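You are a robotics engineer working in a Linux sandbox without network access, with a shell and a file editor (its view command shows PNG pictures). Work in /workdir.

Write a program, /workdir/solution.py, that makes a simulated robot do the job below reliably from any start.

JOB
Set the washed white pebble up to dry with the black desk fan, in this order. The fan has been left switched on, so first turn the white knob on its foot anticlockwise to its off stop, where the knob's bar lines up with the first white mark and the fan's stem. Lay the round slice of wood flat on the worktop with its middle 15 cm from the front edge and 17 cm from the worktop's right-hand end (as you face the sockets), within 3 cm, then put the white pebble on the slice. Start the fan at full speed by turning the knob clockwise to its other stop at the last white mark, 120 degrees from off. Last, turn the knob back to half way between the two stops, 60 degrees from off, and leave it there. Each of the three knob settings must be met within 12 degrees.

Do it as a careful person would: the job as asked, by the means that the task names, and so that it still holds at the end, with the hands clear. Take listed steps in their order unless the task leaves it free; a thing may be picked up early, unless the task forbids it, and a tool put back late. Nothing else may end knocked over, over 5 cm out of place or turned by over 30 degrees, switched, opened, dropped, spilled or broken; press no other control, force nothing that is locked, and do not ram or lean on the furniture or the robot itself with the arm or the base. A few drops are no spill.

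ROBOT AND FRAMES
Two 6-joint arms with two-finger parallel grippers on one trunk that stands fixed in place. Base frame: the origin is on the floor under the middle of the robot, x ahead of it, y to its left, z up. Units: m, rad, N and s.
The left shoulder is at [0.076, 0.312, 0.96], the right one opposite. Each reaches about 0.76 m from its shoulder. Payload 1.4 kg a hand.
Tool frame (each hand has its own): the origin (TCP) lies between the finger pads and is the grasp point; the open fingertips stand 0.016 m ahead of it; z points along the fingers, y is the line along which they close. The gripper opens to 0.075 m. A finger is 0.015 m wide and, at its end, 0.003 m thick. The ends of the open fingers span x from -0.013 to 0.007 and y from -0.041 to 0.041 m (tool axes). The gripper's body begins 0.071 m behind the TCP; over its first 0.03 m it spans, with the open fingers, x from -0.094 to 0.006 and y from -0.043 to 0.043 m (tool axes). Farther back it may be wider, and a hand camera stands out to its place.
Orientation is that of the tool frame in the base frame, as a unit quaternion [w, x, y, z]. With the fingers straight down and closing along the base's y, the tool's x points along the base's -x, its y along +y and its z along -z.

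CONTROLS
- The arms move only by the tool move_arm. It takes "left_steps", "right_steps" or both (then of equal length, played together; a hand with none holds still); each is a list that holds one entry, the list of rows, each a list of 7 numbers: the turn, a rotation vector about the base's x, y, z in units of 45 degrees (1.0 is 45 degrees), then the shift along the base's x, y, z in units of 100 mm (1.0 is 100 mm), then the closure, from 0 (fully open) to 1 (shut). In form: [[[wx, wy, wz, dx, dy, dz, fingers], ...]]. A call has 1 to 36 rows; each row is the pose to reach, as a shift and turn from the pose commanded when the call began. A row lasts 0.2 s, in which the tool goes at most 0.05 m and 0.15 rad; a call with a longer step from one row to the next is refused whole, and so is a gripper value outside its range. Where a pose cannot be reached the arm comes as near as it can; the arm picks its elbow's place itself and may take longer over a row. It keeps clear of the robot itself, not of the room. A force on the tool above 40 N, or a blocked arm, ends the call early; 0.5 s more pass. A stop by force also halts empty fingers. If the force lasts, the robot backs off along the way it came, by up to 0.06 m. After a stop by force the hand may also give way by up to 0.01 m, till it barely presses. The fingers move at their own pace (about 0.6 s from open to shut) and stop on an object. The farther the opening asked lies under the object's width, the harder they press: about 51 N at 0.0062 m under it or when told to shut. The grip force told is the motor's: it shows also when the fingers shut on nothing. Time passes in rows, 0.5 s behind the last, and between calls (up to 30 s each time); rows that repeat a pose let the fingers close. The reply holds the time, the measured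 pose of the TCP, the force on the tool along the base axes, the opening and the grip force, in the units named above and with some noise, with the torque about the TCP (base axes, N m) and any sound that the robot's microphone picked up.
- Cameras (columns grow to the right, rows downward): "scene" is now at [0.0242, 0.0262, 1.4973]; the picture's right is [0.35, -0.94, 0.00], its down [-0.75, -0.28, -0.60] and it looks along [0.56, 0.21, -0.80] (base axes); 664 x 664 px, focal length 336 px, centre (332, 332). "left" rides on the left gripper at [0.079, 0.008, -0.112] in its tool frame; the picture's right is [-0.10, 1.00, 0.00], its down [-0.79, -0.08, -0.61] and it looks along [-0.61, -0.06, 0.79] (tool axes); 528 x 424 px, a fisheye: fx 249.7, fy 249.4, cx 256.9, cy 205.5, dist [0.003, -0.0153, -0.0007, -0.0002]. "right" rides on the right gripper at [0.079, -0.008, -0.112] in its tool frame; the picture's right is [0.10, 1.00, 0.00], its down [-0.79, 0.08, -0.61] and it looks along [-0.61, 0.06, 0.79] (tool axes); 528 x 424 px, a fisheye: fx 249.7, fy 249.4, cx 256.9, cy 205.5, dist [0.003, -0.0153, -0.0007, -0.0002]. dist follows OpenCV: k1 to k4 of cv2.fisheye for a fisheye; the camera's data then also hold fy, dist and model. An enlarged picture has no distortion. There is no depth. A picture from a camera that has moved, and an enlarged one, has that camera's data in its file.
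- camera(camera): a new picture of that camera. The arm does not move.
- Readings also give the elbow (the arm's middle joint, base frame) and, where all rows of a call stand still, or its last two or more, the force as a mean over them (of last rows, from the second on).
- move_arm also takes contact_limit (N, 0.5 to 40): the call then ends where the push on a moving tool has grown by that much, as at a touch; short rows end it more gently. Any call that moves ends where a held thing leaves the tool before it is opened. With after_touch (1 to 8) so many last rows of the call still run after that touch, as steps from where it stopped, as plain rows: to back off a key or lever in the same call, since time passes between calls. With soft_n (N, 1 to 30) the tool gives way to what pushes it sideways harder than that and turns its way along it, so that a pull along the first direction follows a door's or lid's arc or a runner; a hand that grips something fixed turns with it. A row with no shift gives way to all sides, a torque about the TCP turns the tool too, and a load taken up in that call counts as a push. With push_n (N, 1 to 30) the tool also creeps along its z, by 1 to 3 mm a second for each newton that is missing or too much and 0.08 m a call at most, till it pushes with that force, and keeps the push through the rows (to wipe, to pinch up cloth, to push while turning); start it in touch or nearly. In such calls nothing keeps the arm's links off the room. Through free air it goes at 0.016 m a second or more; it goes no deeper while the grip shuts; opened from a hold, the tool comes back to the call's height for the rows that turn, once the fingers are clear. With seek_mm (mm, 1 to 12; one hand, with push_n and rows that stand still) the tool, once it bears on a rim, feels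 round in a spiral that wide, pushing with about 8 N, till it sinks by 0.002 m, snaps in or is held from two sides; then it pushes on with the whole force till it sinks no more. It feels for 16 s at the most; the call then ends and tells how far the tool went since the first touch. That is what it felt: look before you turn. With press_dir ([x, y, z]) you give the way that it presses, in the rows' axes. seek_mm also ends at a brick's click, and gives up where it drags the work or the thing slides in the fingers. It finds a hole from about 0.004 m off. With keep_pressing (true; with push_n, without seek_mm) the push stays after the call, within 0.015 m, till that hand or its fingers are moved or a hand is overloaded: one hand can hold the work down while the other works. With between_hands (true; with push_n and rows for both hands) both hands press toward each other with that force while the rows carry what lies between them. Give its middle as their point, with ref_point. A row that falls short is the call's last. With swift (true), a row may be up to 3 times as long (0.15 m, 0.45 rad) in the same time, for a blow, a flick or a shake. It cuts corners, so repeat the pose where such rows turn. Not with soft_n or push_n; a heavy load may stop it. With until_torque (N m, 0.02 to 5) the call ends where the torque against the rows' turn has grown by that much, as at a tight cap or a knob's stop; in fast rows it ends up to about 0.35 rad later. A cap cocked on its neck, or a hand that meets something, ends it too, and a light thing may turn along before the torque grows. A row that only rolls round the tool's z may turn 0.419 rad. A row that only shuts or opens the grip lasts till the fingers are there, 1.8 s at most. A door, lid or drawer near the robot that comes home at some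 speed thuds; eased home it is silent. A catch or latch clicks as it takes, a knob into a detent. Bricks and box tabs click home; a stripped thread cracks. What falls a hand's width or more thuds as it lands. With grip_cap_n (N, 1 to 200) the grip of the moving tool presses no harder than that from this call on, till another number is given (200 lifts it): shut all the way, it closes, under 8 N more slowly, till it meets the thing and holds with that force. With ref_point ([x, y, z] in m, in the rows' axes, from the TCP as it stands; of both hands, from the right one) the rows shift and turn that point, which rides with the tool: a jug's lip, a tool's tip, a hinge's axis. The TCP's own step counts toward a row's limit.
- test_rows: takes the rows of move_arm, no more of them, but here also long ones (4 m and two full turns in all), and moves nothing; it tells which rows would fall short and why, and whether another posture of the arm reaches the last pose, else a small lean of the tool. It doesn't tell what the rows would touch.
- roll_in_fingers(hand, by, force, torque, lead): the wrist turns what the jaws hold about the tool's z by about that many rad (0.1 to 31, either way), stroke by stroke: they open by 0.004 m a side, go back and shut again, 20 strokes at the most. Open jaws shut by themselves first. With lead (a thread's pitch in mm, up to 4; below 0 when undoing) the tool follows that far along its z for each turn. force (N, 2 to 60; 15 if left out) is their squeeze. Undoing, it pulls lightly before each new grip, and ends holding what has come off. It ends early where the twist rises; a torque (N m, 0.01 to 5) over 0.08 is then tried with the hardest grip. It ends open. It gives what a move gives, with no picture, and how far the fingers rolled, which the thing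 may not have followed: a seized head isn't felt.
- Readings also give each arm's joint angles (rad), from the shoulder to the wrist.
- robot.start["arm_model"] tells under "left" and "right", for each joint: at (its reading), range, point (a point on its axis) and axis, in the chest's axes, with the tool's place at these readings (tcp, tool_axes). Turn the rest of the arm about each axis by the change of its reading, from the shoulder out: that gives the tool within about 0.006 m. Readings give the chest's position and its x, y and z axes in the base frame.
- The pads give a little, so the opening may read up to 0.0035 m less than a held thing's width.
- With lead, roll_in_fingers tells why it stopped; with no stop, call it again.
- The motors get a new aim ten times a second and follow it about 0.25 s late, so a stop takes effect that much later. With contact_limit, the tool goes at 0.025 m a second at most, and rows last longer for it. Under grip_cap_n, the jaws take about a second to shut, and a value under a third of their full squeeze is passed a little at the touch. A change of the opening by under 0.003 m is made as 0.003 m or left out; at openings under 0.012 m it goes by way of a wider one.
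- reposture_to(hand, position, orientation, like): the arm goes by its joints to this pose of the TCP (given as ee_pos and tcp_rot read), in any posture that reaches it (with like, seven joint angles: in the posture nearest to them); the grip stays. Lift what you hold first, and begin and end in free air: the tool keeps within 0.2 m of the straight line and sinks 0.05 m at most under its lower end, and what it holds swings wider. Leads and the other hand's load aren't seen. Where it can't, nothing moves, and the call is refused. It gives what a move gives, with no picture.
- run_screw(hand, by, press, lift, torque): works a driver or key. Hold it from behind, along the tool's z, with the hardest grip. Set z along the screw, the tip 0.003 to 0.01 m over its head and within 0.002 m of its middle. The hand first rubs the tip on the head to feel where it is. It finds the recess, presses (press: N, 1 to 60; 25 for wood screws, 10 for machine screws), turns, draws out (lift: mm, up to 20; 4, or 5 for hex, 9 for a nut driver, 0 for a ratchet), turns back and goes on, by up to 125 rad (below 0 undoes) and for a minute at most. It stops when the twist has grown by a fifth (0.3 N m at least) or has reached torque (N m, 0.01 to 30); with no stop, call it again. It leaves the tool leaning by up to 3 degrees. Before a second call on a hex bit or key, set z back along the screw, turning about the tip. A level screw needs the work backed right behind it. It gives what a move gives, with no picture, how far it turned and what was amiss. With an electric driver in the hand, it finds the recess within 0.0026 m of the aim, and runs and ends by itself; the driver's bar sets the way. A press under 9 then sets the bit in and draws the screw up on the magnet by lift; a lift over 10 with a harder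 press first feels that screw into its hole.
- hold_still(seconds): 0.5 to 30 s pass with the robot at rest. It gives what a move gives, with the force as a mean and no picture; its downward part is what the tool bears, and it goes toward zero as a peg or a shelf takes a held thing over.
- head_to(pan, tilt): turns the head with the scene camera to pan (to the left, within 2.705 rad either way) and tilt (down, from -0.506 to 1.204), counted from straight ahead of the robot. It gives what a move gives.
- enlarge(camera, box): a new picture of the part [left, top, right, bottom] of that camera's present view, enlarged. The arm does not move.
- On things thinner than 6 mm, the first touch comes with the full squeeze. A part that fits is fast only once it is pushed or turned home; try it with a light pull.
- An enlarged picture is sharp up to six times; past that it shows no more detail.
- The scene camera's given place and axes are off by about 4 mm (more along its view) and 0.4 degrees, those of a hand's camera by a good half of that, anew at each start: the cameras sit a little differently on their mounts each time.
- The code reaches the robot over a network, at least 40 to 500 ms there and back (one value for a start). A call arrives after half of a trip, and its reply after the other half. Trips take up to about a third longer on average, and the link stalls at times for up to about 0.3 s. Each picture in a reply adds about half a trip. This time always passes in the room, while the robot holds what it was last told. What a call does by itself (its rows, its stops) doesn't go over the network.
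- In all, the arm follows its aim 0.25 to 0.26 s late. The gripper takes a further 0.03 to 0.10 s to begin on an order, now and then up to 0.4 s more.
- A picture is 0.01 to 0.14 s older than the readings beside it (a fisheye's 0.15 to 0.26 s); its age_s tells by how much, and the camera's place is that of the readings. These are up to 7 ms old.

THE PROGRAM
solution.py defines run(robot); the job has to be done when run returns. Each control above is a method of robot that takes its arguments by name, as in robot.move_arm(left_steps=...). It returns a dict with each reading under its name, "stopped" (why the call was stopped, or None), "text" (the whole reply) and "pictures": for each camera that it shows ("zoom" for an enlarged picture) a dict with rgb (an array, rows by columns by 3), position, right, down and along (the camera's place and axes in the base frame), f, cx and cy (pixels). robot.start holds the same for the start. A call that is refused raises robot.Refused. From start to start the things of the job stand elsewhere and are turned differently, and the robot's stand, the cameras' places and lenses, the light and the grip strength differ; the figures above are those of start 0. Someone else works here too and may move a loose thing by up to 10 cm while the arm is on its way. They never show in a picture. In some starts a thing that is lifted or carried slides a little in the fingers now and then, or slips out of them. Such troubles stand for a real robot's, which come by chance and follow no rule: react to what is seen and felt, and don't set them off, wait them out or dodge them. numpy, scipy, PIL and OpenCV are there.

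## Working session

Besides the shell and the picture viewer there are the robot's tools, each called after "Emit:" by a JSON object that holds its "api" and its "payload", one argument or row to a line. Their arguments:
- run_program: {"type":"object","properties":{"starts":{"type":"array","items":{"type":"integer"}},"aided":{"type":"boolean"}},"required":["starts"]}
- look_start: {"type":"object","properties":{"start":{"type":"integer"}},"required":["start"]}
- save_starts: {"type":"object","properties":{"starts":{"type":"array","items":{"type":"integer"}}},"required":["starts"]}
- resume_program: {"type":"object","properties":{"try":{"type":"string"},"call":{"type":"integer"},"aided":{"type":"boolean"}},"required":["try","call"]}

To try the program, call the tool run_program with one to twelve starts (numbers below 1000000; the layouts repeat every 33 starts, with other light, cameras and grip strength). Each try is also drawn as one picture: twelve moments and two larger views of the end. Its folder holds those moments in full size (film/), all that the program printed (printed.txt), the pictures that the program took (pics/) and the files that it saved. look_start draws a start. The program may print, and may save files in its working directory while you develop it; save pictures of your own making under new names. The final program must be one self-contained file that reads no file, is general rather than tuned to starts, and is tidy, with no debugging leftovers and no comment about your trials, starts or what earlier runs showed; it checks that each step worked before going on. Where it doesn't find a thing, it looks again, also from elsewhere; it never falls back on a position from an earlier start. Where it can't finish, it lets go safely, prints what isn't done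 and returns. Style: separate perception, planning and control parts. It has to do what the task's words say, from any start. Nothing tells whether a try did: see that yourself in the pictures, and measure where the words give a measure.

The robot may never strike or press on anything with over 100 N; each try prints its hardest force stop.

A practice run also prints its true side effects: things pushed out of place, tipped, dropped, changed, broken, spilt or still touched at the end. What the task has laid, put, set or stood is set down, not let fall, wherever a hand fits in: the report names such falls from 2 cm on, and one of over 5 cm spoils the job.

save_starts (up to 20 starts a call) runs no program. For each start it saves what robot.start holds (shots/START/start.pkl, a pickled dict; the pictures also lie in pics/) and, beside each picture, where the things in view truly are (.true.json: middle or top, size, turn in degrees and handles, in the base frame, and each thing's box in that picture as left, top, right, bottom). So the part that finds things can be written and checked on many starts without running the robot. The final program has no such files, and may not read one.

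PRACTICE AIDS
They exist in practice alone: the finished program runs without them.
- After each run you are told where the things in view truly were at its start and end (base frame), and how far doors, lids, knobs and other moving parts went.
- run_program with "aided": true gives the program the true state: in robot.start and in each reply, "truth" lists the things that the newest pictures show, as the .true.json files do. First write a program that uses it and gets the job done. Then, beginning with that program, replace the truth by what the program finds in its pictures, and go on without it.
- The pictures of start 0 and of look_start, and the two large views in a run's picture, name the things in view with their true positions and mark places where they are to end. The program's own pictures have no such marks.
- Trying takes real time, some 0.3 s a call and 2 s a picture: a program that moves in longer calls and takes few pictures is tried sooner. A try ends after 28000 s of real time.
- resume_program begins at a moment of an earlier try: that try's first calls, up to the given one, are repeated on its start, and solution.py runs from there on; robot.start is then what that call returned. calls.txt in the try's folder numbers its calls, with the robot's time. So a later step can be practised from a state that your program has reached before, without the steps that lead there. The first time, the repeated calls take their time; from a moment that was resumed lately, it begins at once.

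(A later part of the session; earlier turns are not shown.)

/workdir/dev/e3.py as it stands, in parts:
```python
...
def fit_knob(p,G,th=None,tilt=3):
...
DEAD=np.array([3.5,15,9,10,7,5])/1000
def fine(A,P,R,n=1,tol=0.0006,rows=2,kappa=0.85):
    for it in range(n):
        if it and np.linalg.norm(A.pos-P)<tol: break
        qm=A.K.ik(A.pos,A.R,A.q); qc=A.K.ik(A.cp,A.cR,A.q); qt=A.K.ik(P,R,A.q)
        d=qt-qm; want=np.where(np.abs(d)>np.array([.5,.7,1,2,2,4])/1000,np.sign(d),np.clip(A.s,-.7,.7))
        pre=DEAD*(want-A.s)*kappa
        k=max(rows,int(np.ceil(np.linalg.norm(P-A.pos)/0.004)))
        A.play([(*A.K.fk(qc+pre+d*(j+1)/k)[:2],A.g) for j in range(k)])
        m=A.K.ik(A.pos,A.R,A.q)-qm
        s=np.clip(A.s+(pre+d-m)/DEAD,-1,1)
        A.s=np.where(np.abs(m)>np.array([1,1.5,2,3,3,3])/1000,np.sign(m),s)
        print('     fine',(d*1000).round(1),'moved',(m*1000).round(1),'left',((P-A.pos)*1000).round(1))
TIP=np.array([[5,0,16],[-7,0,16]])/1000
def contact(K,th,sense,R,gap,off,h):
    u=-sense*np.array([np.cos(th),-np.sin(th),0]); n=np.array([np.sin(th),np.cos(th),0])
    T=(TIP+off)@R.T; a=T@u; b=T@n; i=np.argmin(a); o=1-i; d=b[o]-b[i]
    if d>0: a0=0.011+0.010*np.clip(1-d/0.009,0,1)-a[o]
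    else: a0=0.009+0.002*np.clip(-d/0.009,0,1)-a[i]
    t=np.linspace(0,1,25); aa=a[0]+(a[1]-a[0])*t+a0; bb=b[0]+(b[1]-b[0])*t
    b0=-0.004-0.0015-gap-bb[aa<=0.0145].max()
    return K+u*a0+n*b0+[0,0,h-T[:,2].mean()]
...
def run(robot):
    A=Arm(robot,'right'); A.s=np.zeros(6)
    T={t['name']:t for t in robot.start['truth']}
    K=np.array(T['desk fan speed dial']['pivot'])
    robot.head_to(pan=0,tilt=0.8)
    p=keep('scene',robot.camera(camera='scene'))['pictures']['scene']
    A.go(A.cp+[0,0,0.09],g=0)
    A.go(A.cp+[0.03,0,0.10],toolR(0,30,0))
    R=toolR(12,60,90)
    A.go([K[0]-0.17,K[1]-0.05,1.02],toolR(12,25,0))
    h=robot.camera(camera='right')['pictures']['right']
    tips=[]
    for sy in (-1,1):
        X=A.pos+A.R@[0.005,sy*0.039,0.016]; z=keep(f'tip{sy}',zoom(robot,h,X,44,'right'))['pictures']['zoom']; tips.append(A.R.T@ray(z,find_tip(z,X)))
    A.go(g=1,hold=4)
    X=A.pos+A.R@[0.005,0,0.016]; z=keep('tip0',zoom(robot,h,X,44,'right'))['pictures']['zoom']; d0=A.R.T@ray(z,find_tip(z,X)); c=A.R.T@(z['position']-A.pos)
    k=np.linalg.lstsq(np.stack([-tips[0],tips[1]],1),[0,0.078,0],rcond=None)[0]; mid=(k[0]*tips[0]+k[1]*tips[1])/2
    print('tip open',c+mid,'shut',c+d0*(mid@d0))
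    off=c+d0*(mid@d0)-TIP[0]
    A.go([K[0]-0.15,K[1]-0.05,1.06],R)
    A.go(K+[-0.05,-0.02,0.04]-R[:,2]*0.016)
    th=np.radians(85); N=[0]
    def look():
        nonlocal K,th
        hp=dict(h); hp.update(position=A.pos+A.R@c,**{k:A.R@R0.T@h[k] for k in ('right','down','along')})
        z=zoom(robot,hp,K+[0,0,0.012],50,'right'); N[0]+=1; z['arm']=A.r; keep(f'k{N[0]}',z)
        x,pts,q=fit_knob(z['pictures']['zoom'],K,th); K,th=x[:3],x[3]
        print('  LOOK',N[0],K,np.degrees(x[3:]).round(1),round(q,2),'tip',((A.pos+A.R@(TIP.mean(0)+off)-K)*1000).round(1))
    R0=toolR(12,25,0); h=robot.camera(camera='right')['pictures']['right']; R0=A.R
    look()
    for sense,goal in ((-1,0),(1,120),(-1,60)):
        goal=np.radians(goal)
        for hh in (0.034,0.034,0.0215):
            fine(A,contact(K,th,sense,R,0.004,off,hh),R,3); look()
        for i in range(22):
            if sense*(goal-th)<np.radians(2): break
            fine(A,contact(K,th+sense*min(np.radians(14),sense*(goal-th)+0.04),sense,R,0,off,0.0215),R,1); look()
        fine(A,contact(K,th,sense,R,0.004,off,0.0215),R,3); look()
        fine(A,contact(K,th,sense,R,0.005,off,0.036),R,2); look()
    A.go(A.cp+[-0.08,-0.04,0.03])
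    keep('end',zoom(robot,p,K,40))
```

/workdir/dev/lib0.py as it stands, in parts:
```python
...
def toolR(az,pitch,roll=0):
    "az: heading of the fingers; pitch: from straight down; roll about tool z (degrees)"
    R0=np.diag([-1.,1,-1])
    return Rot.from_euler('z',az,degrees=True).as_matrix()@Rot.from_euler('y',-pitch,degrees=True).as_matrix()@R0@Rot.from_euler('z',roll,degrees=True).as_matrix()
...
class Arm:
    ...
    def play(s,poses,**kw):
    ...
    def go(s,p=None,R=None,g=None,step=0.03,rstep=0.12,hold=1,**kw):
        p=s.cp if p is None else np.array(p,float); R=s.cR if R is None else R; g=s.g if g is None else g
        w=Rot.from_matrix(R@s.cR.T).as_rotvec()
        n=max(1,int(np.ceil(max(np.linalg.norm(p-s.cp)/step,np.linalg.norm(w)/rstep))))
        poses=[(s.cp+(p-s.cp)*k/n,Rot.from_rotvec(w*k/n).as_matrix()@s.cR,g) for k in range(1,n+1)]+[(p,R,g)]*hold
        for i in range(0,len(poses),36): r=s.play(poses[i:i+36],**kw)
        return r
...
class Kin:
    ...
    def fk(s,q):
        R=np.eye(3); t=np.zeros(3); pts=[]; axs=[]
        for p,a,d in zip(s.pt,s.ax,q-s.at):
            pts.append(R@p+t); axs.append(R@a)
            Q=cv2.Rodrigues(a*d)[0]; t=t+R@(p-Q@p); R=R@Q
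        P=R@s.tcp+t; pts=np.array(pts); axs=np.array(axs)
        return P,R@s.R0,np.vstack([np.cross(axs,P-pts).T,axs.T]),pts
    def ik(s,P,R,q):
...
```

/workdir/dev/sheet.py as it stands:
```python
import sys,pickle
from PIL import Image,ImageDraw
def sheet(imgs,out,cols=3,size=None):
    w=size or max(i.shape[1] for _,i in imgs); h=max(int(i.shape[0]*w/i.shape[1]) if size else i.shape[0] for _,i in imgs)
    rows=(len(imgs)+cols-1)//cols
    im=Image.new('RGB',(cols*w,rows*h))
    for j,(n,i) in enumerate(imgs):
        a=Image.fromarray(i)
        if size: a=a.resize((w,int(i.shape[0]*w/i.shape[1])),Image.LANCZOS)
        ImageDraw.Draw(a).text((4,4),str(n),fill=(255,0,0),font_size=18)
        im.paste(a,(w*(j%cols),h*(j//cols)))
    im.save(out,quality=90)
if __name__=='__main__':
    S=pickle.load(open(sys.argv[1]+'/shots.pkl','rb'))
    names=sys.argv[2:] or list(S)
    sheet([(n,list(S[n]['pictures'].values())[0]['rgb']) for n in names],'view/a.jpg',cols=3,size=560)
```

Emit:
{"api": "run_program", "payload": {
  "starts": [0],
  "aided": true
}}

```text
start 0: the program ran to its end; ended at 197 s after 161 calls; force stops 0; side effects: none; picture: runs/006_start0/film.png
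truly, at the start (base frame, m): desk fan speed dial middle [0.663, 0.02, 0.957], turned to 85.0 degrees (shut 0.0, open 120.0); wood plaque middle [0.418, 0.189, 0.916], turned 130.0 degrees; spot before the fan top [0.448, 0.02, 0.91], turned 0.0 degrees; white quartz pebble middle [0.564, 0.219, 0.926], turned 96.0 degrees; measuring jug middle [0.478, 0.46, 0.982], turned -90.0 degrees; kettle switch middle [0.621, 0.423, 0.948], turned to 0.0 degrees (shut 0.0, open 14.0)
truly, at the end (base frame, m): desk fan speed dial middle [0.663, 0.02, 0.957], turned to 85.0 degrees (shut 0.0, open 120.0); wood plaque middle [0.418, 0.189, 0.916], turned 130.0 degrees; spot before the fan top [0.448, 0.02, 0.91], turned 0.0 degrees; white quartz pebble middle [0.564, 0.219, 0.926], turned 96.0 degrees; desk fan middle [0.733, 0.02, 1.109], turned -90.0 degrees; desk fan vanes middle [0.691, 0.02, 1.175], turned to 55.8 degrees (shut 0.0, open 180.0); measuring jug middle [0.478, 0.46, 0.982], turned -90.0 degrees; desk fan cord middle [0.868, 0.147, 0.934]; kettle switch middle [0.621, 0.423, 0.948], turned to 0.0 degrees (shut 0.0, open 14.0); desk fan plug middle [0.906, 0.205, 1.05], turned -90.0 degrees; fan socket switch middle [0.904, 0.205, 1.137], turned to 7.0 degrees (shut -7.0, open 7.0)
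truly, parts that move: desk fan speed dial turns from 0 (shut) to 120 (open) degrees: 85 at the start, 85 to 85 on the way, 85 at the end; kettle switch turns from 0 (shut) to 14 (open) degrees: 0 at the start, 0 to 0 on the way, 0 at the end; desk fan vanes turns from 0 (shut) to 180 (open) degrees: 55.8 at the start, 55.8 to 55.8 on the way, 55.8 at the end; fan socket switch turns from -7 (shut) to 7 (open) degrees: 7 at the start, 7 to 7 on the way, 7 at the end; kettle socket switch turns from -7 (shut) to 7 (open) degrees: 7 at the start, 7 to 7 on the way, 7 at the end
0.8  7.9 -0.8 -0.5] left [ 0.4  0.6 -1.6]
  LOOK 57 [0.6652 0.015  0.9441] [-456.6    0.6    0.9] 0.9 tip [24.9 -1.  28. ]
mv r [0.6211 0.0429 0.9909] err [ -3.  -14.6  -6.5] dq [-19.4 -33.8  65.5 -11.4 -12.6  -5.1] F [5.9, 3.6, 1.7] gap 0.0 38.8 None [85.0]
     fine [ 43.9 -22.7  61.7 -30.6  38.   25.6] moved [ 43.9 -20.5  62.6 -32.4  38.3  24.3] left [-0.1 -0.1  1.5]
mv r [0.6208 0.0426 0.9933] err [ -3.4 -14.6  -6. ] dq [-18.6 -36.2  69.  -13.8 -10.8  -4.2] F [3.9, 1.8, -0.9] gap 0.0 38.9 None [85.0]
     fine [-0.1 -2.2 -0.9  1.8 -0.3  1.3] moved [-0.2 -4.6  0.3  2.  -0.2  0.9] left [ 0.2  0.2 -0.9]
mv r [0.6222 0.0421 0.9934] err [ -4.5 -16.7   6. ] dq [-20.3 -61.1  79.5 -16.6 -10.7  -1.5] F [-4.0, -1.6, -0.5] gap 0.0 38.5 None [85.0]
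     fine [ 0.1  2.4 -1.2 -0.2 -0.1  0.3] moved [-1.8  3.  -3.  -2.5 -0.2  2.5] left [-1.2  0.7 -1. ]
  LOOK 58 [0.6807 0.0127 0.9289] [-449.3    9.2   10.4] 0.91 tip [-6.4 16.3 37.8]
mv r [0.6342 0.0397 0.9772] err [ -8.1 -16.3   6.1] dq [-13.9 -73.6 100.1 -17.8   1.4   8.2] F [-5.9, -2.9, -0.5] gap 0.0 39.3 None [85.0]
     fine [-24.4  66.9 -52.8 -14.7 -22.3 -16.5] moved [-18.   54.3 -32.3 -20.3 -20.5 -12.2] left [ 4.5 -1.9 -0. ]
mv r [0.6374 0.038  0.9752] err [ -7.7 -14.6   7.8] dq [-14.2 -74.2 103.7 -31.7  -6.2   6.2] F [-9.5, -5.7, -0.7] gap 0.0 38.6 None [85.0]
     fine [ -6.4  12.5 -20.6   5.6  -1.8  -4.3] moved [ -6.7  11.9 -16.9   8.7  -7.7  -6.4] left [ 1.3 -0.2  2. ]
mv r [0.639  0.0375 0.9782] err [ -9.8 -14.8   2.6] dq [-16.  -73.1 109.7 -24.7 -18.8   2.9] F [-4.8, -2.5, -1.3] gap 0.0 39.1 None [85.0]
     fine [ 0.3  0.6 -3.6 -3.   5.8  2. ] moved [ -0.5  -2.1   2.5 -13.1   5.2   0. ] left [-0.3  0.3 -1. ]
  LOOK 59 [0.679  0.0097 0.9315] [-710.8    7.4   14.1] 0.91 tip [12.3 14.9 20.2]
mv r [0.645  0.0067 0.9857] err [ -1.6 -12.5  -3.4] dq [-15.5 -30.3  65.7 -34.3  -0.2   2.2] F [6.9, 3.9, -0.4] gap 0.0 39.1 None [85.0]
     fine [-54.5 -88.4  83.9   3.7 -46.7 -27.6] moved [-55.5 -45.6  39.8  11.  -40.  -31.1] left [-7.7 -2.   8.6]
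mv r [0.6369 0.006  0.9961] err [ -2.2 -15.7  -5.6] dq [-20.9 -30.2  57.3  -8.2  -5.4  -1.8] F [3.6, 2.3, -1.2] gap 0.0 39.4 None [85.0]
     fine [  1.  -42.8  44.   -7.3  -6.6   3.5] moved [  1.7 -42.7  35.6   1.8 -11.8   0.7] left [ 0.4 -1.3 -1.8]
  LOOK 60 [0.6632 0.0172 0.9447] [-1537.7     0.8     0.7] 0.85 tip [ 25.8 -23.9  24.5]
mv r [ 0.5555 -0.0348  1.029 ] err [ -3.6 -16.5  -2.7] dq [-26.4 -34.6  44.6   4.5 -12.7  -5.6] F [4.2, 2.0, -0.6] gap 0.0 39.0 None [85.0]
```

```bash
cd /workdir; head -44 runs/006_start0/printed.txt | cut -c1-170; python3 dev/sheet.py runs/006_start0 tip-1 tip1 tip0 k1 k2 k3 k4 k5 k6; python3 -c "
from PIL import Image
Image.open('view/a.jpg').resize((1100,1000)).save('view/a.jpg')"
```

```text
mv r [ 0.3968 -0.297   0.9668] err [-0.1 -0.3 -7.3] dq [ -0.8  12.5  13.6 -12.   -0.   -0.9] F [0.3, 1.0, -2.3] gap 0.075 0.0 None [85.0]
mv r [ 0.4265 -0.2976  1.0714] err [-0.4 -0.9 -2.7] dq [-3.9  7.3 -1.   6.  -5.  -6.7] F [4.5, -0.2, 3.1] gap 0.075 0.1 None [85.0]
mv r [ 0.491  -0.043   1.0317] err [ -2.  -13.   11.7] dq None F [-1.5, -1.1, 0.9] gap 0.075 0.0 None [85.0]
    ['right hand out of reach, approached as far as the arm can: row 10 (row 10: joint 4 at its end (1 is at the shoulder); short by 0.016 m and 0.017 rad)']
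mv r [ 0.4894 -0.0445  1.0152] err [ -3.6 -14.5  -4.8] dq None F [3.3, 1.8, -0.9] gap 0.0 39.3 None [85.0]
tip open [-0.0142 -0.0014  0.0573] shut [-0.0176  0.0009  0.0552]
mv r [ 0.51   -0.044   1.0575] err [ -3.  -14.   -2.5] dq [-27.6 -30.9  35.7   6.  -22.6  -5.3] F [0.7, -0.3, -0.1] gap 0.0 39.1 None [85.0]
mv r [ 0.5904 -0.0181  0.9981] err [ -9.  -15.2   4.1] dq [-16.5 -59.5  67.4   1.7  -5.6   5.2] F [-5.0, -1.9, -0.7] gap 0.0 38.7 None [85.0]
  LOOK 1 [0.6626 0.0168 0.9426] [79.5  0.8  1.2] 0.8 tip [-20.6 -48.6  28.1]
mv r [0.6062 0.0137 0.9998] err [ -5.3 -16.7   7.7] dq [-24.6 -63.1  81.5 -30.1 -23.6  -2.3] F [-4.6, -3.9, -1.5] gap 0.0 38.9 None [85.0]
     fine [  42.5   97.3 -167.    63.7   27.8    8.7] moved [  37.3  106.4 -160.5   40.4   15.8    5.5] left [-2.3 -0.   3.6]
mv r [0.6045 0.0133 1.0024] err [ -3.7 -16.4  -9.3] dq [-26.1 -34.3  77.2 -25.6 -25.3  -2.3] F [2.9, 1.8, -0.1] gap 0.0 38.5 None [85.0]
     fine [ 5.1 -9.1 -6.5 23.3 12.   3.2] moved [  3.7  -5.8 -10.7  27.7  10.4   1.9] left [-0.6  0.4  1. ]
mv r [0.6032 0.0152 1.0021] err [ -3.8 -14.9  -7.2] dq [-22.5 -31.7  60.8  -7.5 -19.9  -2.2] F [4.8, 2.4, 1.2] gap 0.0 38.7 None [85.0]
     fine [ 1.5 -3.3  4.3 -4.5  1.6  1.3] moved [ 5.1 -0.7  3.1 -3.4  5.2  0.2] left [ 0.7 -1.5  1.3]
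  LOOK 2 [0.6624 0.0191 0.9433] [81.2  0.8  1. ] 0.82 tip [ -7.2 -17.   32. ]
mv r [0.6023 0.0164 1.0019] err [ -5.  -15.8 -10.4] dq [-22.8 -35.7  81.7 -26.4 -20.1  -5.4] F [-0.3, -1.2, -3.0] gap 0.0 39.0 None [85.0]
     fine [ 2.6  0.2 -6.3  4.4  1.7  4.5] moved [ 2.3 -0.  -0.6  2.6 -0.3  1.4] left [0.8 0.2 2.2]
mv r [0.6039 0.0163 1.0077] err [ -4.4 -16.   -6.9] dq [-21.9 -37.4  69.8 -12.8 -14.3  -6.7] F [6.0, 3.4, -1.2] gap 0.0 38.6 None [85.0]
     fine [ 0.2  0.3 -5.7  1.9  2.   3.1] moved [  0.2  -1.  -17.6  13.8   6.    0.6] left [-0.8  0.3 -3.6]
mv r [0.6034 0.018  1.0038] err [ -3.5 -16.5   9.2] dq [-20.1 -56.7  61.1 -11.2  -2.9   1.3] F [-3.5, -2.6, -0.6] gap 0.0 38.9 None [85.0]
     fine [  0.    1.3  11.9 -11.9  -4.    2.5] moved [  1.6   2.6  18.4 -27.3  -4.5   9.2] left [-0.3 -1.4  0.3]
  LOOK 3 [0.6628 0.0192 0.9422] [81.5  0.7  1. ] 0.84 tip [ -7.2 -14.1  35. ]
mv r [0.6033 0.0152 0.9913] err [ -5.5 -14.6  10.5] dq [-17.5 -62.   69.1 -17.7  -8.9   6.4] F [-3.8, -1.3, 1.1] gap 0.0 38.5 None [85.0]
     fine [ -1.6  12.8  26.1 -31.5   0.5  -6.6] moved [ -4.9   7.5  34.2 -38.1  -3.7 -10. ] left [ 0.1  1.6 -0.8]
mv r [0.6019 0.0164 0.9901] err [ -6.6 -16.9   6.7] dq [-22.2 -66.5  89.8 -32.8 -18.3  -1. ] F [-6.9, -5.0, -0.4] gap 0.0 38.6 None [85.0]
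     fine [ 3.3  5.3 -8.   6.5  4.2  3.4] moved [ 4.6  0.8 -2.5  8.4  6.7 -2.7] left [1.5 0.4 0.4]
mv r [0.604  0.0156 0.991 ] err [ -7.3 -16.8   6.7] dq [-18.7 -66.6  84.9 -21.9  -7.5  -2.6] F [-4.8, -3.6, 0.1] gap 0.0 38.6 None [85.0]
     fine [-1.3  4.5 -5.5 -1.9 -2.5  6.1] moved [ -3.7   4.4 -10.4   6.6  -3.5   6.7] left [-0.6  1.2 -0.5]
  LOOK 4 [0.6637 0.0169 0.9423] [79.5  0.7  1.4] 0.84 tip [ -7.7 -14.4  21.7]
mv r [0.6111 0.0134 0.99  ] err [ -7.7 -16.2   6.7] dq [-16.2 -67.5  87.8 -23.2  -1.8   2.1] F [-6.0, -2.8, 0.1] gap 0.0 38.9 None [85.0]
     fine [-13.1  21.  -29.    2.3 -12.3  -9. ] moved [-10.6  20.1 -26.2   1.   -6.6 -12.8] left [ 0.7 -0.3  0.6]
  LOOK 5 [0.6641 0.0161 0.9427] [79.7  0.7  1.3] 0.85 tip [ -0.9 -16.   20.7]
mv r [0.6123 0.0131 0.9919] err [ -7.6 -15.3   5.1] dq [-13.5 -63.3  86.3 -25.1   4.3   0.9] F [-6.3, -2.4, -1.2] gap 0.0 39.3 None [85.0]
     fine [-4.2  0.2 -3.2  2.1 -7.1  2.9] moved [-1.6  0.5 -4.6  0.2 -0.9  2.9] left [-0.1 -0.8 -0.9]
  LOOK 6 [0.6643 0.016  0.9427] [80.4  0.7  1.1] 0.84 tip [  0.2 -16.1  22.6]
mv r [0.6123 0.012  0.9904] err [ -5.4 -14.3  10.8] dq [-17.2 -62.2  70.9 -22.2  -7.7  -0.7] F [-0.1, 1.5, 1.7] gap 0.0 38.7 None [85.0]
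     fine [-2.8 -0.4  1.5  2.  -6.3 -0.1] moved [ -6.5   0.5   1.4   2.4 -18.3  -1.5] left [-0.1  0.2  0.6]
  LOOK 7 [0.6639 0.0161 0.9426] [79.9  0.7  1.1] 0.86 tip [  0.5 -16.7  20.7]
mv r [0.6111 0.0124 0.9894] err [ -4.5 -15.3  -2.9] dq [-22.4 -41.3  71.7 -21.2 -19.2  -0.8] F [5.3, 2.2, -0.4] gap 0.0 39.3 None [85.0]
     fine [ 4.1 -1.5  1.6 -1.2 12.4  1.6] moved [ 5.  -1.7  4.6 -0.2 12.7  1.4] left [ 0.8 -0.1  1.5]
  LOOK 8 [0.6623 0.0187 0.9438] [79.3  0.8  1.1] 0.84 tip [  0.8 -19.4  18.6]
mv r [0.6115 0.0156 0.9953] err [ -5.2 -15.8  -6.2] dq [-21.8 -40.5  76.9 -20.  -17.9  -2.2] F [6.1, 4.5, 0.0] gap 0.0 38.6 None [85.0]
     fine [ 5.2 -1.  -6.5  4.5  4.8  3.4] moved [  5.7  -0.2 -16.5   9.    6.2   2. ] left [-1.  -0.7 -3.2]
```

View /workdir/view/a.jpg

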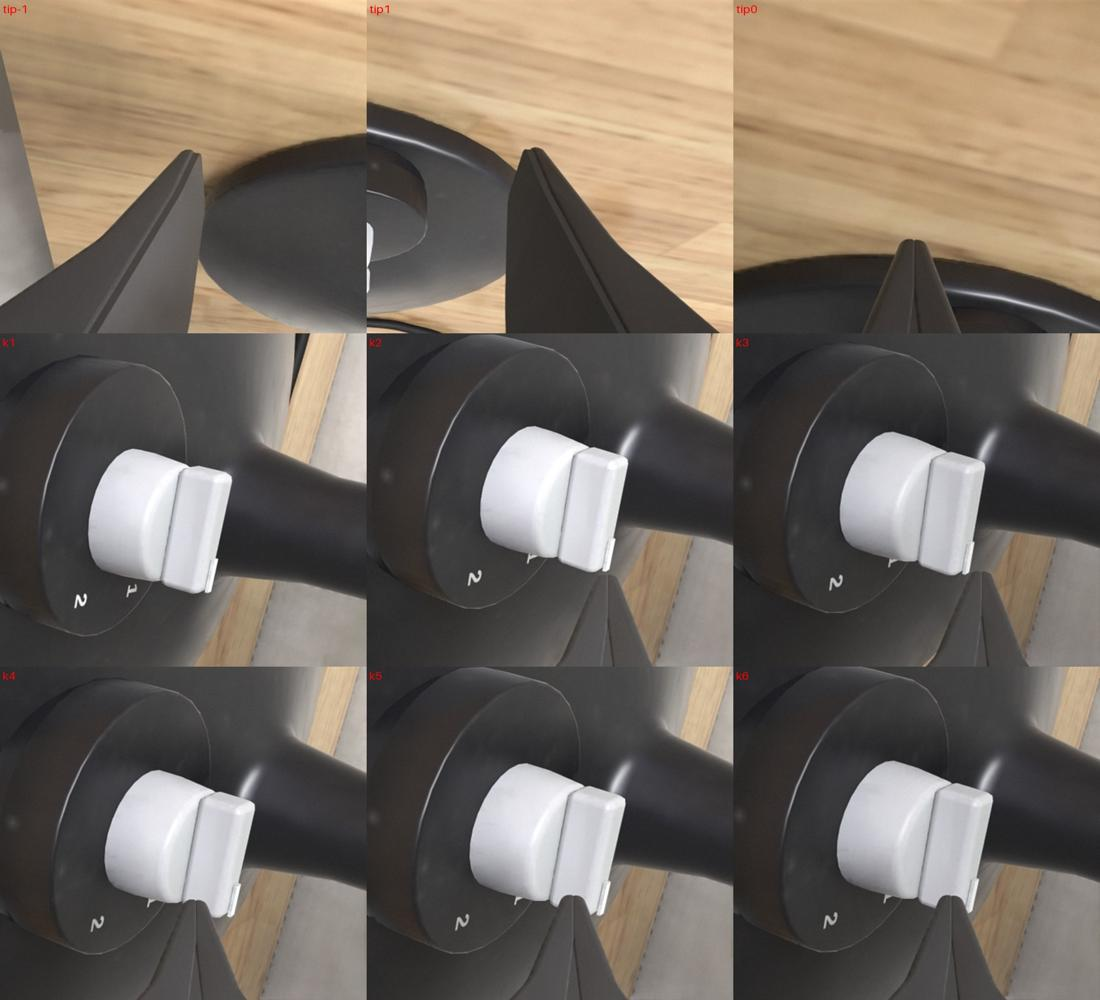

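```bash
cd /workdir; python3 - <<'E'
s=open('dev/e3.py').read()
s=s.replace("""    A.go([K[0]-0.17,K[1]-0.05,1.02],toolR(12,25,0))
""","""    A.go([0.45,-0.36,1.12],toolR(-25,65,0))
""")
s=s.replace("""    A.go([K[0]-0.15,K[1]-0.05,1.06],R)""","""    assert np.linalg.norm(off)<0.01
    A.go([K[0]-0.15,K[1]-0.05,1.06],R)""")
s=s.replace("kappa=0.85","kappa=0.7").replace("print('     fine',(d*1000).round(1),'moved',(m*1000).round(1),'left',((P-A.pos)*1000).round(1))","print('     fine',(d*1000).round(1),'moved',(m*1000).round(1),'left',((P-A.pos)*1000).round(1))")
s=s.replace("""        x,pts,q=fit_knob(z['pictures']['zoom'],K,th); K,th=x[:3],x[3]
""","""        x,pts,q=fit_knob(z['pictures']['zoom'],K,th); K,th=x[:3],x[3]
        assert -0.5<th<2.6
""")
s=s.replace("round(q,2),'tip',((A.pos+A.R@(TIP.mean(0)+off)-K)*1000).round(1))","round(q,2),'tip',((A.pos+A.R@(TIP.mean(0)+off)-K)*1000).round(1),'true',[t['now'] for t in z['truth'] if 'dial' in t['name']],'F',A.r['right_contact_force'],'cmd-pos',((A.cp-A.pos)*1000).round(0))")
s=s.replace("""        for i in range(22):""","""        print('  PUSH',sense)
        for i in range(22):""").replace("""        fine(A,contact(K,th,sense,R,0.004,off,0.0215),R,3); look()""","""        print('  BACK')
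        fine(A,contact(K,th,sense,R,0.004,off,0.0215),R,3); look()""")
open('dev/e3.py','w').write(s)
E
cat dev/lib0.py dev/knob0.py dev/e3.py > solution.py; echo "print(' '*1500)" >/dev/null
```

```text
(no output)
```

Emit:
{"api": "run_program", "payload": {
  "starts": [0],
  "aided": true
}}

```text
start 0: the program ran to its end; ended at 150 s after 117 calls; force stops 0; side effects: none; picture: runs/007_start0/film.png
truly, at the start (base frame, m): desk fan speed dial middle [0.663, 0.02, 0.957], turned to 85.0 degrees (shut 0.0, open 120.0); wood plaque middle [0.418, 0.189, 0.916], turned 130.0 degrees; spot before the fan top [0.448, 0.02, 0.91], turned 0.0 degrees; white quartz pebble middle [0.564, 0.219, 0.926], turned 96.0 degrees; measuring jug middle [0.478, 0.46, 0.982], turned -90.0 degrees; kettle switch middle [0.621, 0.423, 0.948], turned to 0.0 degrees (shut 0.0, open 14.0)
truly, at the end (base frame, m): desk fan speed dial middle [0.663, 0.02, 0.957], turned to 60.0 degrees (shut 0.0, open 120.0); wood plaque middle [0.418, 0.189, 0.916], turned 130.0 degrees; spot before the fan top [0.448, 0.02, 0.91], turned 0.0 degrees; white quartz pebble middle [0.564, 0.219, 0.926], turned 96.0 degrees; desk fan middle [0.733, 0.02, 1.109], turned -90.0 degrees; desk fan vanes middle [0.691, 0.02, 1.175], turned to 219802.6 degrees (shut 0.0, open 180.0); measuring jug middle [0.478, 0.46, 0.982], turned -90.0 degrees; desk fan cord middle [0.868, 0.147, 0.934]; kettle switch middle [0.621, 0.423, 0.948], turned to 0.0 degrees (shut 0.0, open 14.0); desk fan plug middle [0.906, 0.205, 1.05], turned -90.0 degrees; fan socket switch middle [0.904, 0.205, 1.137], turned to 7.0 degrees (shut -7.0, open 7.0)
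truly, parts that move: desk fan speed dial turns from 0 (shut) to 120 (open) degrees: 85 at the start, 60 to 120 on the way, 60 at the end; kettle switch turns from 0 (shut) to 14 (open) degrees: 0 at the start, 0 to 0 on the way, 0 at the end; desk fan vanes turns from 0 (shut) to 180 (open) degrees: 55.8 at the start, 55.8 to 219803 on the way, 219803 at the end; fan socket switch turns from -7 (shut) to 7 (open) degrees: 7 at the start, 7 to 7 on the way, 7 at the end; kettle socket switch turns from -7 (shut) to 7 (open) degrees: 7 at the start, 7 to 7 on the way, 7 at the end
6 162.6] dq [  -8.2 -185.7   33.5 -351.6  -27.5   67.1] F [-4.2, -0.7, 0.0] gap 0.0 38.9 None [60.1]
    ['stops so far: 2']
     fine [ -1.4   8.3 -10.   18.1   2.4  -7.8] moved [-2.7  1.1 -1.2 19.1  3.9 -7.8] left [ 1.1  1.8 -0.3]
mv r [ 0.6496 -0.0051  0.9708] err [ 60.4  25.6 159.3] dq [ -13.2 -182.1   33.7 -345.   -28.1   62.2] F [-6.7, -3.1, -0.8] gap 0.0 38.2 None [60.1]
    ['stops so far: 2']
     fine [ 1.3  7.2 -8.8 -1.  -1.5  0. ] moved [ 1.2 10.8 -8.7  3.6 -3.6 -3.9] left [ 0.7 -0.   3.5]
  LOOK 36 [0.6644 0.0161 0.9435] [59.   1.2  1.2] 0.92 tip [ -3.3 -18.4  19. ] true [60.1] F [-6.7, -3.1, -0.8] cmd-pos [ -60.  -26. -159.]
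  PUSH -1
  BACK
mv r [ 0.6568 -0.0043  0.9838] err [ 59.2  27.2 157.3] dq [ -10.1 -153.4   -3.  -329.1  -30.5   58.3] F [-4.3, -1.9, 0.4] gap 0.0 39.1 None [60.1]
    ['stops so far: 2']
     fine [-2.  -1.3  0.1 -7.4  0.3  2.8] moved [ -3.8   6.4 -34.6  -5.4  -0.6   0. ] left [ -5.8  -1.6 -10.6]
mv r [ 0.6495 -0.006   0.9706] err [ 62.8  26.6 145. ] dq [ -13.6 -134.3   -6.1 -334.5  -28.5   54.5] F [2.8, 1.2, -1.5] gap 0.0 39.3 None [60.1]
    ['stops so far: 2']
     fine [ 1.8 -7.7 34.8 -1.9  0.9  2.8] moved [ 3.2 -9.6 44.3 -5.3  2.8 -1. ] left [1.5 0.1 2.6]
mv r [ 0.6494 -0.0071  0.9691] err [ 61.   28.7 150.7] dq [  -7.7 -155.5   12.1 -340.4  -23.8   54.8] F [-1.8, -1.6, -2.7] gap 0.0 38.7 None [60.0]
    ['stops so far: 2']
     fine [-1.4  1.8 -9.5  3.3 -2.   3.8] moved [-0.4  1.5 -3.9 11.5  4.   4. ] left [1.6 1.2 4.1]
  LOOK 37 [0.665  0.0149 0.9441] [59.   1.1  1.4] 0.92 tip [ -4.2 -19.4  16.7] true [60.0] F [-1.8, -1.6, -2.7] cmd-pos [ -61.  -29. -151.]
mv r [ 0.6559 -0.0053  0.9933] err [ 61.3  27.  144.7] dq [  -7.5 -116.6  -32.2 -319.7  -16.    66.8] F [-2.8, -0.8, -2.0] gap 0.0 38.7 None [60.0]
    ['stops so far: 2']
     fine [ -3.8 -17.3 -36.   39.6  -8.3  -1.7] moved [ -4.4   0.6 -80.4  60.2 -10.3   9.3] left [-5.  -2.3 -5. ]
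mv r [ 0.6498 -0.0067  0.9875] err [ 63.5  26.7 145.7] dq [ -11.9 -118.8  -36.3 -313.1  -23.2   77.5] F [8.2, 4.4, 0.4] gap 0.0 39.0 None [60.0]
    ['stops so far: 2']
     fine [  0.6 -17.9  44.3 -20.6   2.  -11. ] moved [  1.  -20.1  52.8 -28.   -3.7  -7.4] left [ 1.1 -0.9  0.8]
  LOOK 38 [0.6637 0.0156 0.945 ] [58.6  1.2  1. ] 0.9 tip [ -2.4 -19.5  34.4] true [60.0] F [8.2, 4.4, 0.4] cmd-pos [ -63.  -27. -146.]
mv r [ 0.5715 -0.0454  1.0229] err [ 65.2  28.  151.1] dq [ -14.7 -123.4  -94.7 -254.8  -29.2   74.1] F [4.9, 3.3, 0.6] gap 0.0 38.5 None [60.0]
    ['stops so far: 2']
```

```bash
cd /workdir; grep -E "^tip|LOOK|PUSH|BACK|reach" runs/007_start0/printed.txt | cut -c1-170
```

```text
tip open [ 0.0062 -0.0011  0.0143] shut [ 0.0063 -0.0012  0.0144]
  LOOK 1 [0.6632 0.0165 0.9426] [79.7  0.9  1.2] 0.84 tip [-55.7 -16.8  45.2] true [85.0] F [-5.1, -1.6, -0.3] cmd-pos [ 3.  0. -2.]
  LOOK 2 [0.6637 0.0157 0.9449] [80.9  0.7  0.7] 0.89 tip [ -8.7 -14.6  28.7] true [85.0] F [-1.7, -0.5, -1.6] cmd-pos [1. 0. 9.]
  LOOK 3 [0.6644 0.015  0.9437] [82.2  0.7  0.7] 0.9 tip [ -7.9 -15.1  41.5] true [85.0] F [-3.8, -1.9, 0.8] cmd-pos [  1.  -1. -11.]
  LOOK 4 [0.6645 0.0157 0.9443] [83.1  1.3  1.7] 0.94 tip [ -8.9 -15.4  17.6] true [84.9] F [0.6, -0.2, -2.6] cmd-pos [ 2.  1. 13.]
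  PUSH -1
  LOOK 5 [0.6651 0.0142 0.9436] [83.8  0.7  1.5] 0.9 tip [ -0.3 -16.   28.9] true [84.9] F [-5.3, -2.0, -0.7] cmd-pos [ 2.  0. -7.]
  LOOK 6 [0.6643 0.0144 0.9439] [79.9  0.5  0.5] 0.9 tip [  2.  -16.   26.9] true [83.4] F [-12.0, -5.0, 0.6] cmd-pos [ -0.  -1. -15.]
  LOOK 7 [0.6643 0.0151 0.9425] [79.8  0.6  1.7] 0.92 tip [  2.2 -15.5  27.8] true [80.8] F [-3.2, -2.3, 1.8] cmd-pos [ -6.  -3. -26.]
  LOOK 8 [0.6635 0.0151 0.9433] [78.4  0.3  0.6] 0.92 tip [  2.6 -16.1  27.4] true [81.5] F [-0.8, -0.9, 0.0] cmd-pos [ -8.  -4. -30.]
  LOOK 9 [0.6634 0.0156 0.9426] [78.3  0.2  0.7] 0.91 tip [  1.6 -14.7  27.2] true [81.6] F [-3.7, -2.4, 2.0] cmd-pos [-11.  -8. -41.]
  LOOK 10 [0.6642 0.0135 0.9424] [78.5  0.1  0.7] 0.9 tip [  2.  -15.9  27.3] true [81.5] F [0.8, 1.2, 3.2] cmd-pos [-15. -11. -49.]
  LOOK 11 [0.6644 0.0132 0.9413] [80.5  0.4  1.8] 0.92 tip [  1.7 -15.4  28.4] true [81.6] F [3.2, 2.8, 5.2] cmd-pos [-17. -12. -54.]
  LOOK 12 [0.6645 0.0131 0.9413] [80.5  0.3  1.8] 0.88 tip [  1.7 -15.6  27.5] true [81.5] F [-1.0, 0.7, 4.5] cmd-pos [-21. -14. -62.]
  LOOK 13 [0.6635 0.0136 0.9415] [79.   0.   0.8] 0.9 tip [  2.2 -16.   27.4] true [82.3] F [5.8, 3.1, 4.7] cmd-pos [-26. -16. -70.]
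  LOOK 14 [0.6637 0.0147 0.9434] [83.9  0.3  1. ] 0.89 tip [  4.4 -13.9  35.1] true [87.4] F [-0.3, 0.6, 0.3] cmd-pos [-30. -20. -84.]
  LOOK 15 [0.6645 0.0142 0.9425] [86.4  0.6  1.9] 0.9 tip [ -0.3 -16.   28.1] true [87.9] F [7.3, 3.2, 2.8] cmd-pos [ -37.  -25. -103.]
  LOOK 16 [0.6636 0.0147 0.9425] [83.5  0.4  0.9] 0.9 tip [  0.2 -16.9  27.5] true [88.2] F [-2.3, -1.6, 2.3] cmd-pos [ -38.  -25. -115.]
  LOOK 17 [0.6628 0.016  0.9422] [83.9  0.3  1.1] 0.89 tip [  0.5 -18.1  27.4] true [88.2] F [-3.8, -3.0, 2.9] cmd-pos [ -39.  -25. -120.]
  LOOK 18 [0.6623 0.0168 0.9421] [82.6  0.4  1. ] 0.9 tip [  1.5 -18.5  27.2] true [87.2] F [3.0, 1.2, 5.8] cmd-pos [ -43.  -23. -127.]
  LOOK 19 [0.6622 0.0171 0.942 ] [85.8  0.3  1.2] 0.91 tip [  0.3 -18.   27.2] true [90.8] F [-3.1, -2.6, 3.4] cmd-pos [ -44.  -23. -129.]
  LOOK 20 [0.6618 0.0173 0.9418] [84.6  0.2  1.1] 0.91 tip [  0.9 -18.   27.2] true [89.3] F [3.0, 1.3, 5.5] cmd-pos [ -50.  -24. -138.]
  LOOK 21 [0.6614 0.0172 0.941 ] [83.7  0.2  1.1] 0.91 tip [  1.3 -17.7  27.4] true [88.8] F [-3.4, -2.0, 4.3] cmd-pos [ -55.  -25. -144.]
  LOOK 22 [0.6613 0.0176 0.9415] [86.3  0.2  1.2] 0.91 tip [  0.6 -17.5  27. ] true [91.7] F [-4.5, -3.5, 4.6] cmd-pos [ -57.  -25. -146.]
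  LOOK 23 [0.6627 0.0167 0.9437] [86.7  0.4  1. ] 0.91 tip [  2.9 -16.3  33. ] true [91.2] F [-0.3, -0.4, 0.4] cmd-pos [ -65.  -28. -163.]
  LOOK 24 [0.6625 0.017  0.9436] [85.9  0.6  1. ] 0.93 tip [ -1.7 -15.9  27.6] true [91.5] F [6.3, 2.6, 1.1] cmd-pos [ -72.  -30. -174.]
  LOOK 25 [0.663  0.0158 0.9429] [86.1  0.4  1.1] 0.93 tip [ -2.1 -15.2  27.9] true [91.5] F [-2.1, -1.8, -0.5] cmd-pos [ -72.  -33. -186.]
  LOOK 26 [0.6639 0.014  0.943 ] [86.4  0.5  1.1] 0.93 tip [ -2.  -16.3  27.5] true [91.5] F [3.8, 1.9, 3.2] cmd-pos [ -72.  -34. -190.]
  BACK
  LOOK 27 [0.6631 0.0186 0.9444] [85.1  1.2  1.9] 0.92 tip [ -3.6 -20.2  13.7] true [86.9] F [0.1, -1.8, -0.4] cmd-pos [ -63.  -16. -142.]
  LOOK 28 [0.6644 0.0149 0.9444] [80.4  0.7  0.7] 0.86 tip [-14.5 -12.2  39.1] true [83.4] F [6.0, 3.0, -0.2] cmd-pos [ -61.  -28. -147.]
  LOOK 29 [0.6638 0.0156 0.9449] [77.7 -0.  -0. ] 0.98 tip [-11.9  12.5  33.2] true [83.4] F [-2.5, 0.0, -0.5] cmd-pos [ -60.  -27. -160.]
  LOOK 30 [0.6634 0.0164 0.9451] [77.3  0.  -0. ] 0.98 tip [-11.8  10.8  32.8] true [83.4] F [0.5, 0.4, -0.6] cmd-pos [ -61.  -28. -152.]
  LOOK 31 [0.671  0.0144 0.9369] [140.6   5.3   9. ] 0.94 tip [-20.7  14.6  30. ] true [83.4] F [2.2, 1.6, 2.7] cmd-pos [ -62.  -28. -164.]
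  PUSH 1
  BACK
  LOOK 32 [0.6855 0.0052 0.9254] [41.1  9.6 19.7] 0.95 tip [-15.4  31.5  33.7] true [119.9] F [-1.3, 0.5, 2.0] cmd-pos [ -55.  -35. -167.]
  LOOK 33 [0.6641 0.0153 0.9446] [59.7  0.9  1.1] 0.93 tip [ 14.5 -46.3  14.4] true [60.3] F [9.2, 3.9, 0.7] cmd-pos [ -63.  -29. -152.]
  LOOK 34 [0.6647 0.0146 0.9448] [58.9  1.1  1.1] 0.9 tip [ -2.3 -18.2  36.1] true [60.1] F [5.5, 3.4, 0.0] cmd-pos [ -63.  -30. -148.]
  LOOK 35 [0.6636 0.0169 0.9446] [58.8  0.9  0.9] 0.9 tip [ -5.5 -23.9  23. ] true [60.1] F [1.3, 0.2, 1.2] cmd-pos [ -63.  -27. -149.]
  LOOK 36 [0.6644 0.0161 0.9435] [59.   1.2  1.2] 0.92 tip [ -3.3 -18.4  19. ] true [60.1] F [-6.7, -3.1, -0.8] cmd-pos [ -60.  -26. -159.]
  PUSH -1
  BACK
  LOOK 37 [0.665  0.0149 0.9441] [59.   1.1  1.4] 0.92 tip [ -4.2 -19.4  16.7] true [60.0] F [-1.8, -1.6, -2.7] cmd-pos [ -61.  -29. -151.]
  LOOK 38 [0.6637 0.0156 0.945 ] [58.6  1.2  1. ] 0.9 tip [ -2.4 -19.5  34.4] true [60.0] F [8.2, 4.4, 0.4] cmd-pos [ -63.  -27. -146.]
```

```bash
cd /workdir; grep -nE "stop|Stop|block|click|sound" runs/007_start0/printed.txt | grep -v "\['stops so far: .'\]" | cut -c1-330 | head; cat > dev/e4.py <<'E'
import io,contextlib
def run(robot):
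    A=Arm(robot,'right')
    D=[]
    with contextlib.redirect_stdout(io.StringIO()):
        A.go(A.cp+[0,0,0.09],g=1)
        A.go(A.cp+[0.03,0,0.10],toolR(0,30,0))
        R=toolR(12,60,90)
        A.go([0.50,-0.1,1.07],R)
        A.go([0.60,-0.45,1.02],toolR(-20,60,90))
        A.go([0.68,-0.50,0.98])
        q0=A.K.ik(A.cp,A.cR,A.q); q=q0.copy()
        def mv(tag,path):
            nonlocal q
            A.play([(*A.K.fk(x)[:2],1) for x in path]); q=path[-1]
            D.append((tag,q-q0,A.K.ik(A.pos,A.R,A.q)-q0,A.q-q0,A.r['right_contact_force']))
        u=np.array([1,3,-3,3,2,2])/1000
        for sgn,n in ((1,12),(-1,22),(1,20)):
            for i in range(n): mv('step',[q+sgn*u])
        rng=np.random.default_rng(0)
        for i in range(16):
            d=rng.uniform(-1,1,6)*np.array([15,45,45,45,30,30])/1000-(q-q0)*0.5
            n=(1,3,8,16)[i%4]
            mv(f'ramp{n}',[q+d*(k+1)/n for k in range(n)])
        amp=np.array([5,22,16,16,10,10])/1000
        for i in range(16):
            t=q+rng.uniform(-1,1,6)*np.array([6,12,12,12,8,8])/1000
            if i%2: seq=[1,1,-.85,-.85,.7,.7,-.55,-.55,.4,.4,0]
            else: seq=[1.5,-1.4,1.3,-1.2,1.1,-1,.9,-.8,.7,-.6,.5,0]
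            mv(f'dither{i%2}',[t+amp*a for a in seq])
    pickle.dump(D,open('id.pkl','wb')); print(q0)
E
cat dev/lib0.py dev/e4.py > solution.py
```

```text
58:mv r [ 0.6563 -0.0022  0.9861] err [30.4 20.1 84.3] dq [   0.2  -44.4  -33.3 -199.4  -29.5   34.3] F [-0.3, 0.6, 0.3] gap 0.0 38.6 stopped in row 2 (right hand): the arm was blocked (hand on something outside); the commanded pose is now the measured one [87.4]
59:    ['stops so far: 1', 'stopped in row 2 (right hand): the arm was blocked (hand on something outside); the commanded pose is now the measured one']
94:mv r [ 0.6537 -0.0023  0.9844] err [ 65.3  27.6 163.2] dq [ -12.7 -154.9    0.8 -367.   -21.9   64.3] F [-0.3, -0.4, 0.4] gap 0.0 38.8 stopped in row 2 (right hand): the arm was blocked (hand on something outside); the commanded pose is now the measured one [91.2]
95:    ['stops so far: 2', 'stopped in row 2 (right hand): the arm was blocked (hand on something outside); the commanded pose is now the measured one']
161:    ['heard: click', 'stops so far: 2']
174:    ['heard: click', 'stops so far: 2']
```

Emit:
{"api": "run_program", "payload": {
  "starts": [0,33,66]
}}

```text
start 0: the program crashed; ended at 109 s after 76 calls; force stops 0; side effects: none; picture: runs/008_start0/film.png
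truly, at the start (base frame, m): desk fan speed dial middle [0.663, 0.02, 0.957], turned to 85.0 degrees (shut 0.0, open 120.0); wood plaque middle [0.418, 0.189, 0.916], turned 130.0 degrees; spot before the fan top [0.448, 0.02, 0.91], turned 0.0 degrees; white quartz pebble middle [0.564, 0.219, 0.926], turned 96.0 degrees; measuring jug middle [0.478, 0.46, 0.982], turned -90.0 degrees; kettle switch middle [0.621, 0.423, 0.948], turned to 0.0 degrees (shut 0.0, open 14.0)
truly, at the end (base frame, m): desk fan speed dial middle [0.663, 0.02, 0.957], turned to 85.0 degrees (shut 0.0, open 120.0); wood plaque middle [0.418, 0.189, 0.916], turned 130.0 degrees; spot before the fan top [0.448, 0.02, 0.91], turned 0.0 degrees; white quartz pebble middle [0.564, 0.219, 0.926], turned 96.0 degrees; measuring jug middle [0.478, 0.46, 0.982], turned -90.0 degrees; kettle switch middle [0.621, 0.423, 0.948], turned to 0.0 degrees (shut 0.0, open 14.0)
truly, parts that move: desk fan speed dial turns from 0 (shut) to 120 (open) degrees: 85 at the start, 85 to 85 on the way, 85 at the end; kettle switch turns from 0 (shut) to 14 (open) degrees: 0 at the start, 0 to 0 on the way, 0 at the end; desk fan vanes turns from 0 (shut) to 180 (open) degrees: 55.8 at the start, 55.8 to 55.8 on the way, 55.8 at the end
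Traceback (most recent call last):
  File "solution.py", line 114, in run
    mv(f'dither{i%2}',[t+amp*a for a in seq])
    ~~^^^^^^^^^^^^^^^^^^^^^^^^^^^^^^^^^^^^^^^
  File "solution.py", line 99, in mv
    A.play([(*A.K.fk(x)[:2],1) for x in path]); q=path[-1]
    ~~~~~~^^^^^^^^^^^^^^^^^^^^^^^^^^^^^^^^^^^^
  File "solution.py", line 37, in play
    r=s.robot.move_arm(**{s.side+'_steps':[rows]},**kw)
Refused: row 2 steps farther than a row can; nothing moved

start 33: the program crashed; ended at 95 s after 76 calls; force stops 0; side effects: none; picture: runs/008_start33/film.png
truly, at the start (base frame, m): desk fan speed dial middle [0.663, 0.02, 0.957], turned to 85.0 degrees (shut 0.0, open 120.0); wood plaque middle [0.418, 0.189, 0.916], turned 130.0 degrees; spot before the fan top [0.448, 0.02, 0.91], turned 0.0 degrees; white quartz pebble middle [0.564, 0.219, 0.926], turned 96.0 degrees; measuring jug middle [0.478, 0.46, 0.982], turned -90.0 degrees; kettle switch middle [0.621, 0.423, 0.948], turned to 0.0 degrees (shut 0.0, open 14.0)
truly, at the end (base frame, m): desk fan speed dial middle [0.663, 0.02, 0.957], turned to 85.0 degrees (shut 0.0, open 120.0); wood plaque middle [0.418, 0.189, 0.916], turned 130.0 degrees; spot before the fan top [0.448, 0.02, 0.91], turned 0.0 degrees; white quartz pebble middle [0.564, 0.219, 0.926], turned 96.0 degrees; measuring jug middle [0.478, 0.46, 0.982], turned -90.0 degrees; kettle switch middle [0.621, 0.423, 0.948], turned to 0.0 degrees (shut 0.0, open 14.0)
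truly, parts that move: desk fan speed dial turns from 0 (shut) to 120 (open) degrees: 85 at the start, 85 to 85 on the way, 85 at the end; kettle switch turns from 0 (shut) to 14 (open) degrees: 0 at the start, 0 to 0 on the way, 0 at the end; desk fan vanes turns from 0 (shut) to 180 (open) degrees: 55.8 at the start, 55.8 to 55.8 on the way, 55.8 at the end
Traceback (most recent call last):
  File "solution.py", line 114, in run
    mv(f'dither{i%2}',[t+amp*a for a in seq])
    ~~^^^^^^^^^^^^^^^^^^^^^^^^^^^^^^^^^^^^^^^
  File "solution.py", line 99, in mv
    A.play([(*A.K.fk(x)[:2],1) for x in path]); q=path[-1]
    ~~~~~~^^^^^^^^^^^^^^^^^^^^^^^^^^^^^^^^^^^^
  File "solution.py", line 37, in play
    r=s.robot.move_arm(**{s.side+'_steps':[rows]},**kw)
Refused: row 2 steps farther than a row can; nothing moved

start 66: the program crashed; ended at 90 s after 76 calls; force stops 0; side effects: none; picture: runs/008_start66/film.png
truly, at the start (base frame, m): desk fan speed dial middle [0.663, 0.02, 0.957], turned to 85.0 degrees (shut 0.0, open 120.0); wood plaque middle [0.418, 0.189, 0.916], turned 130.0 degrees; spot before the fan top [0.448, 0.02, 0.91], turned 0.0 degrees; white quartz pebble middle [0.564, 0.219, 0.926], turned 96.0 degrees; measuring jug middle [0.478, 0.46, 0.982], turned -90.0 degrees; kettle switch middle [0.621, 0.423, 0.948], turned to 0.0 degrees (shut 0.0, open 14.0)
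truly, at the end (base frame, m): desk fan speed dial middle [0.663, 0.02, 0.957], turned to 85.0 degrees (shut 0.0, open 120.0); wood plaque middle [0.418, 0.189, 0.916], turned 130.0 degrees; spot before the fan top [0.448, 0.02, 0.91], turned 0.0 degrees; white quartz pebble middle [0.564, 0.219, 0.926], turned 96.0 degrees; measuring jug middle [0.478, 0.46, 0.982], turned -90.0 degrees; kettle switch middle [0.621, 0.423, 0.948], turned to 0.0 degrees (shut 0.0, open 14.0)
truly, parts that move: desk fan speed dial turns from 0 (shut) to 120 (open) degrees: 85 at the start, 85 to 85 on the way, 85 at the end; kettle switch turns from 0 (shut) to 14 (open) degrees: 0 at the start, 0 to 0 on the way, 0 at the end; desk fan vanes turns from 0 (shut) to 180 (open) degrees: 55.8 at the start, 55.8 to 55.8 on the way, 55.8 at the end
Traceback (most recent call last):
  File "solution.py", line 114, in run
    mv(f'dither{i%2}',[t+amp*a for a in seq])
    ~~^^^^^^^^^^^^^^^^^^^^^^^^^^^^^^^^^^^^^^^
  File "solution.py", line 99, in mv
    A.play([(*A.K.fk(x)[:2],1) for x in path]); q=path[-1]
    ~~~~~~^^^^^^^^^^^^^^^^^^^^^^^^^^^^^^^^^^^^
  File "solution.py", line 37, in play
    r=s.robot.move_arm(**{s.side+'_steps':[rows]},**kw)
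Refused: row 2 steps farther than a row can; nothing moved
```

```bash
cd /workdir; sed -i 's|amp=np.array(\[5,22,16,16,10,10\])/1000|amp=np.array([4,18,-12,13,8,8])/1000|' dev/e4.py; cat dev/lib0.py dev/e4.py > solution.py
```

```text
(no output)
```

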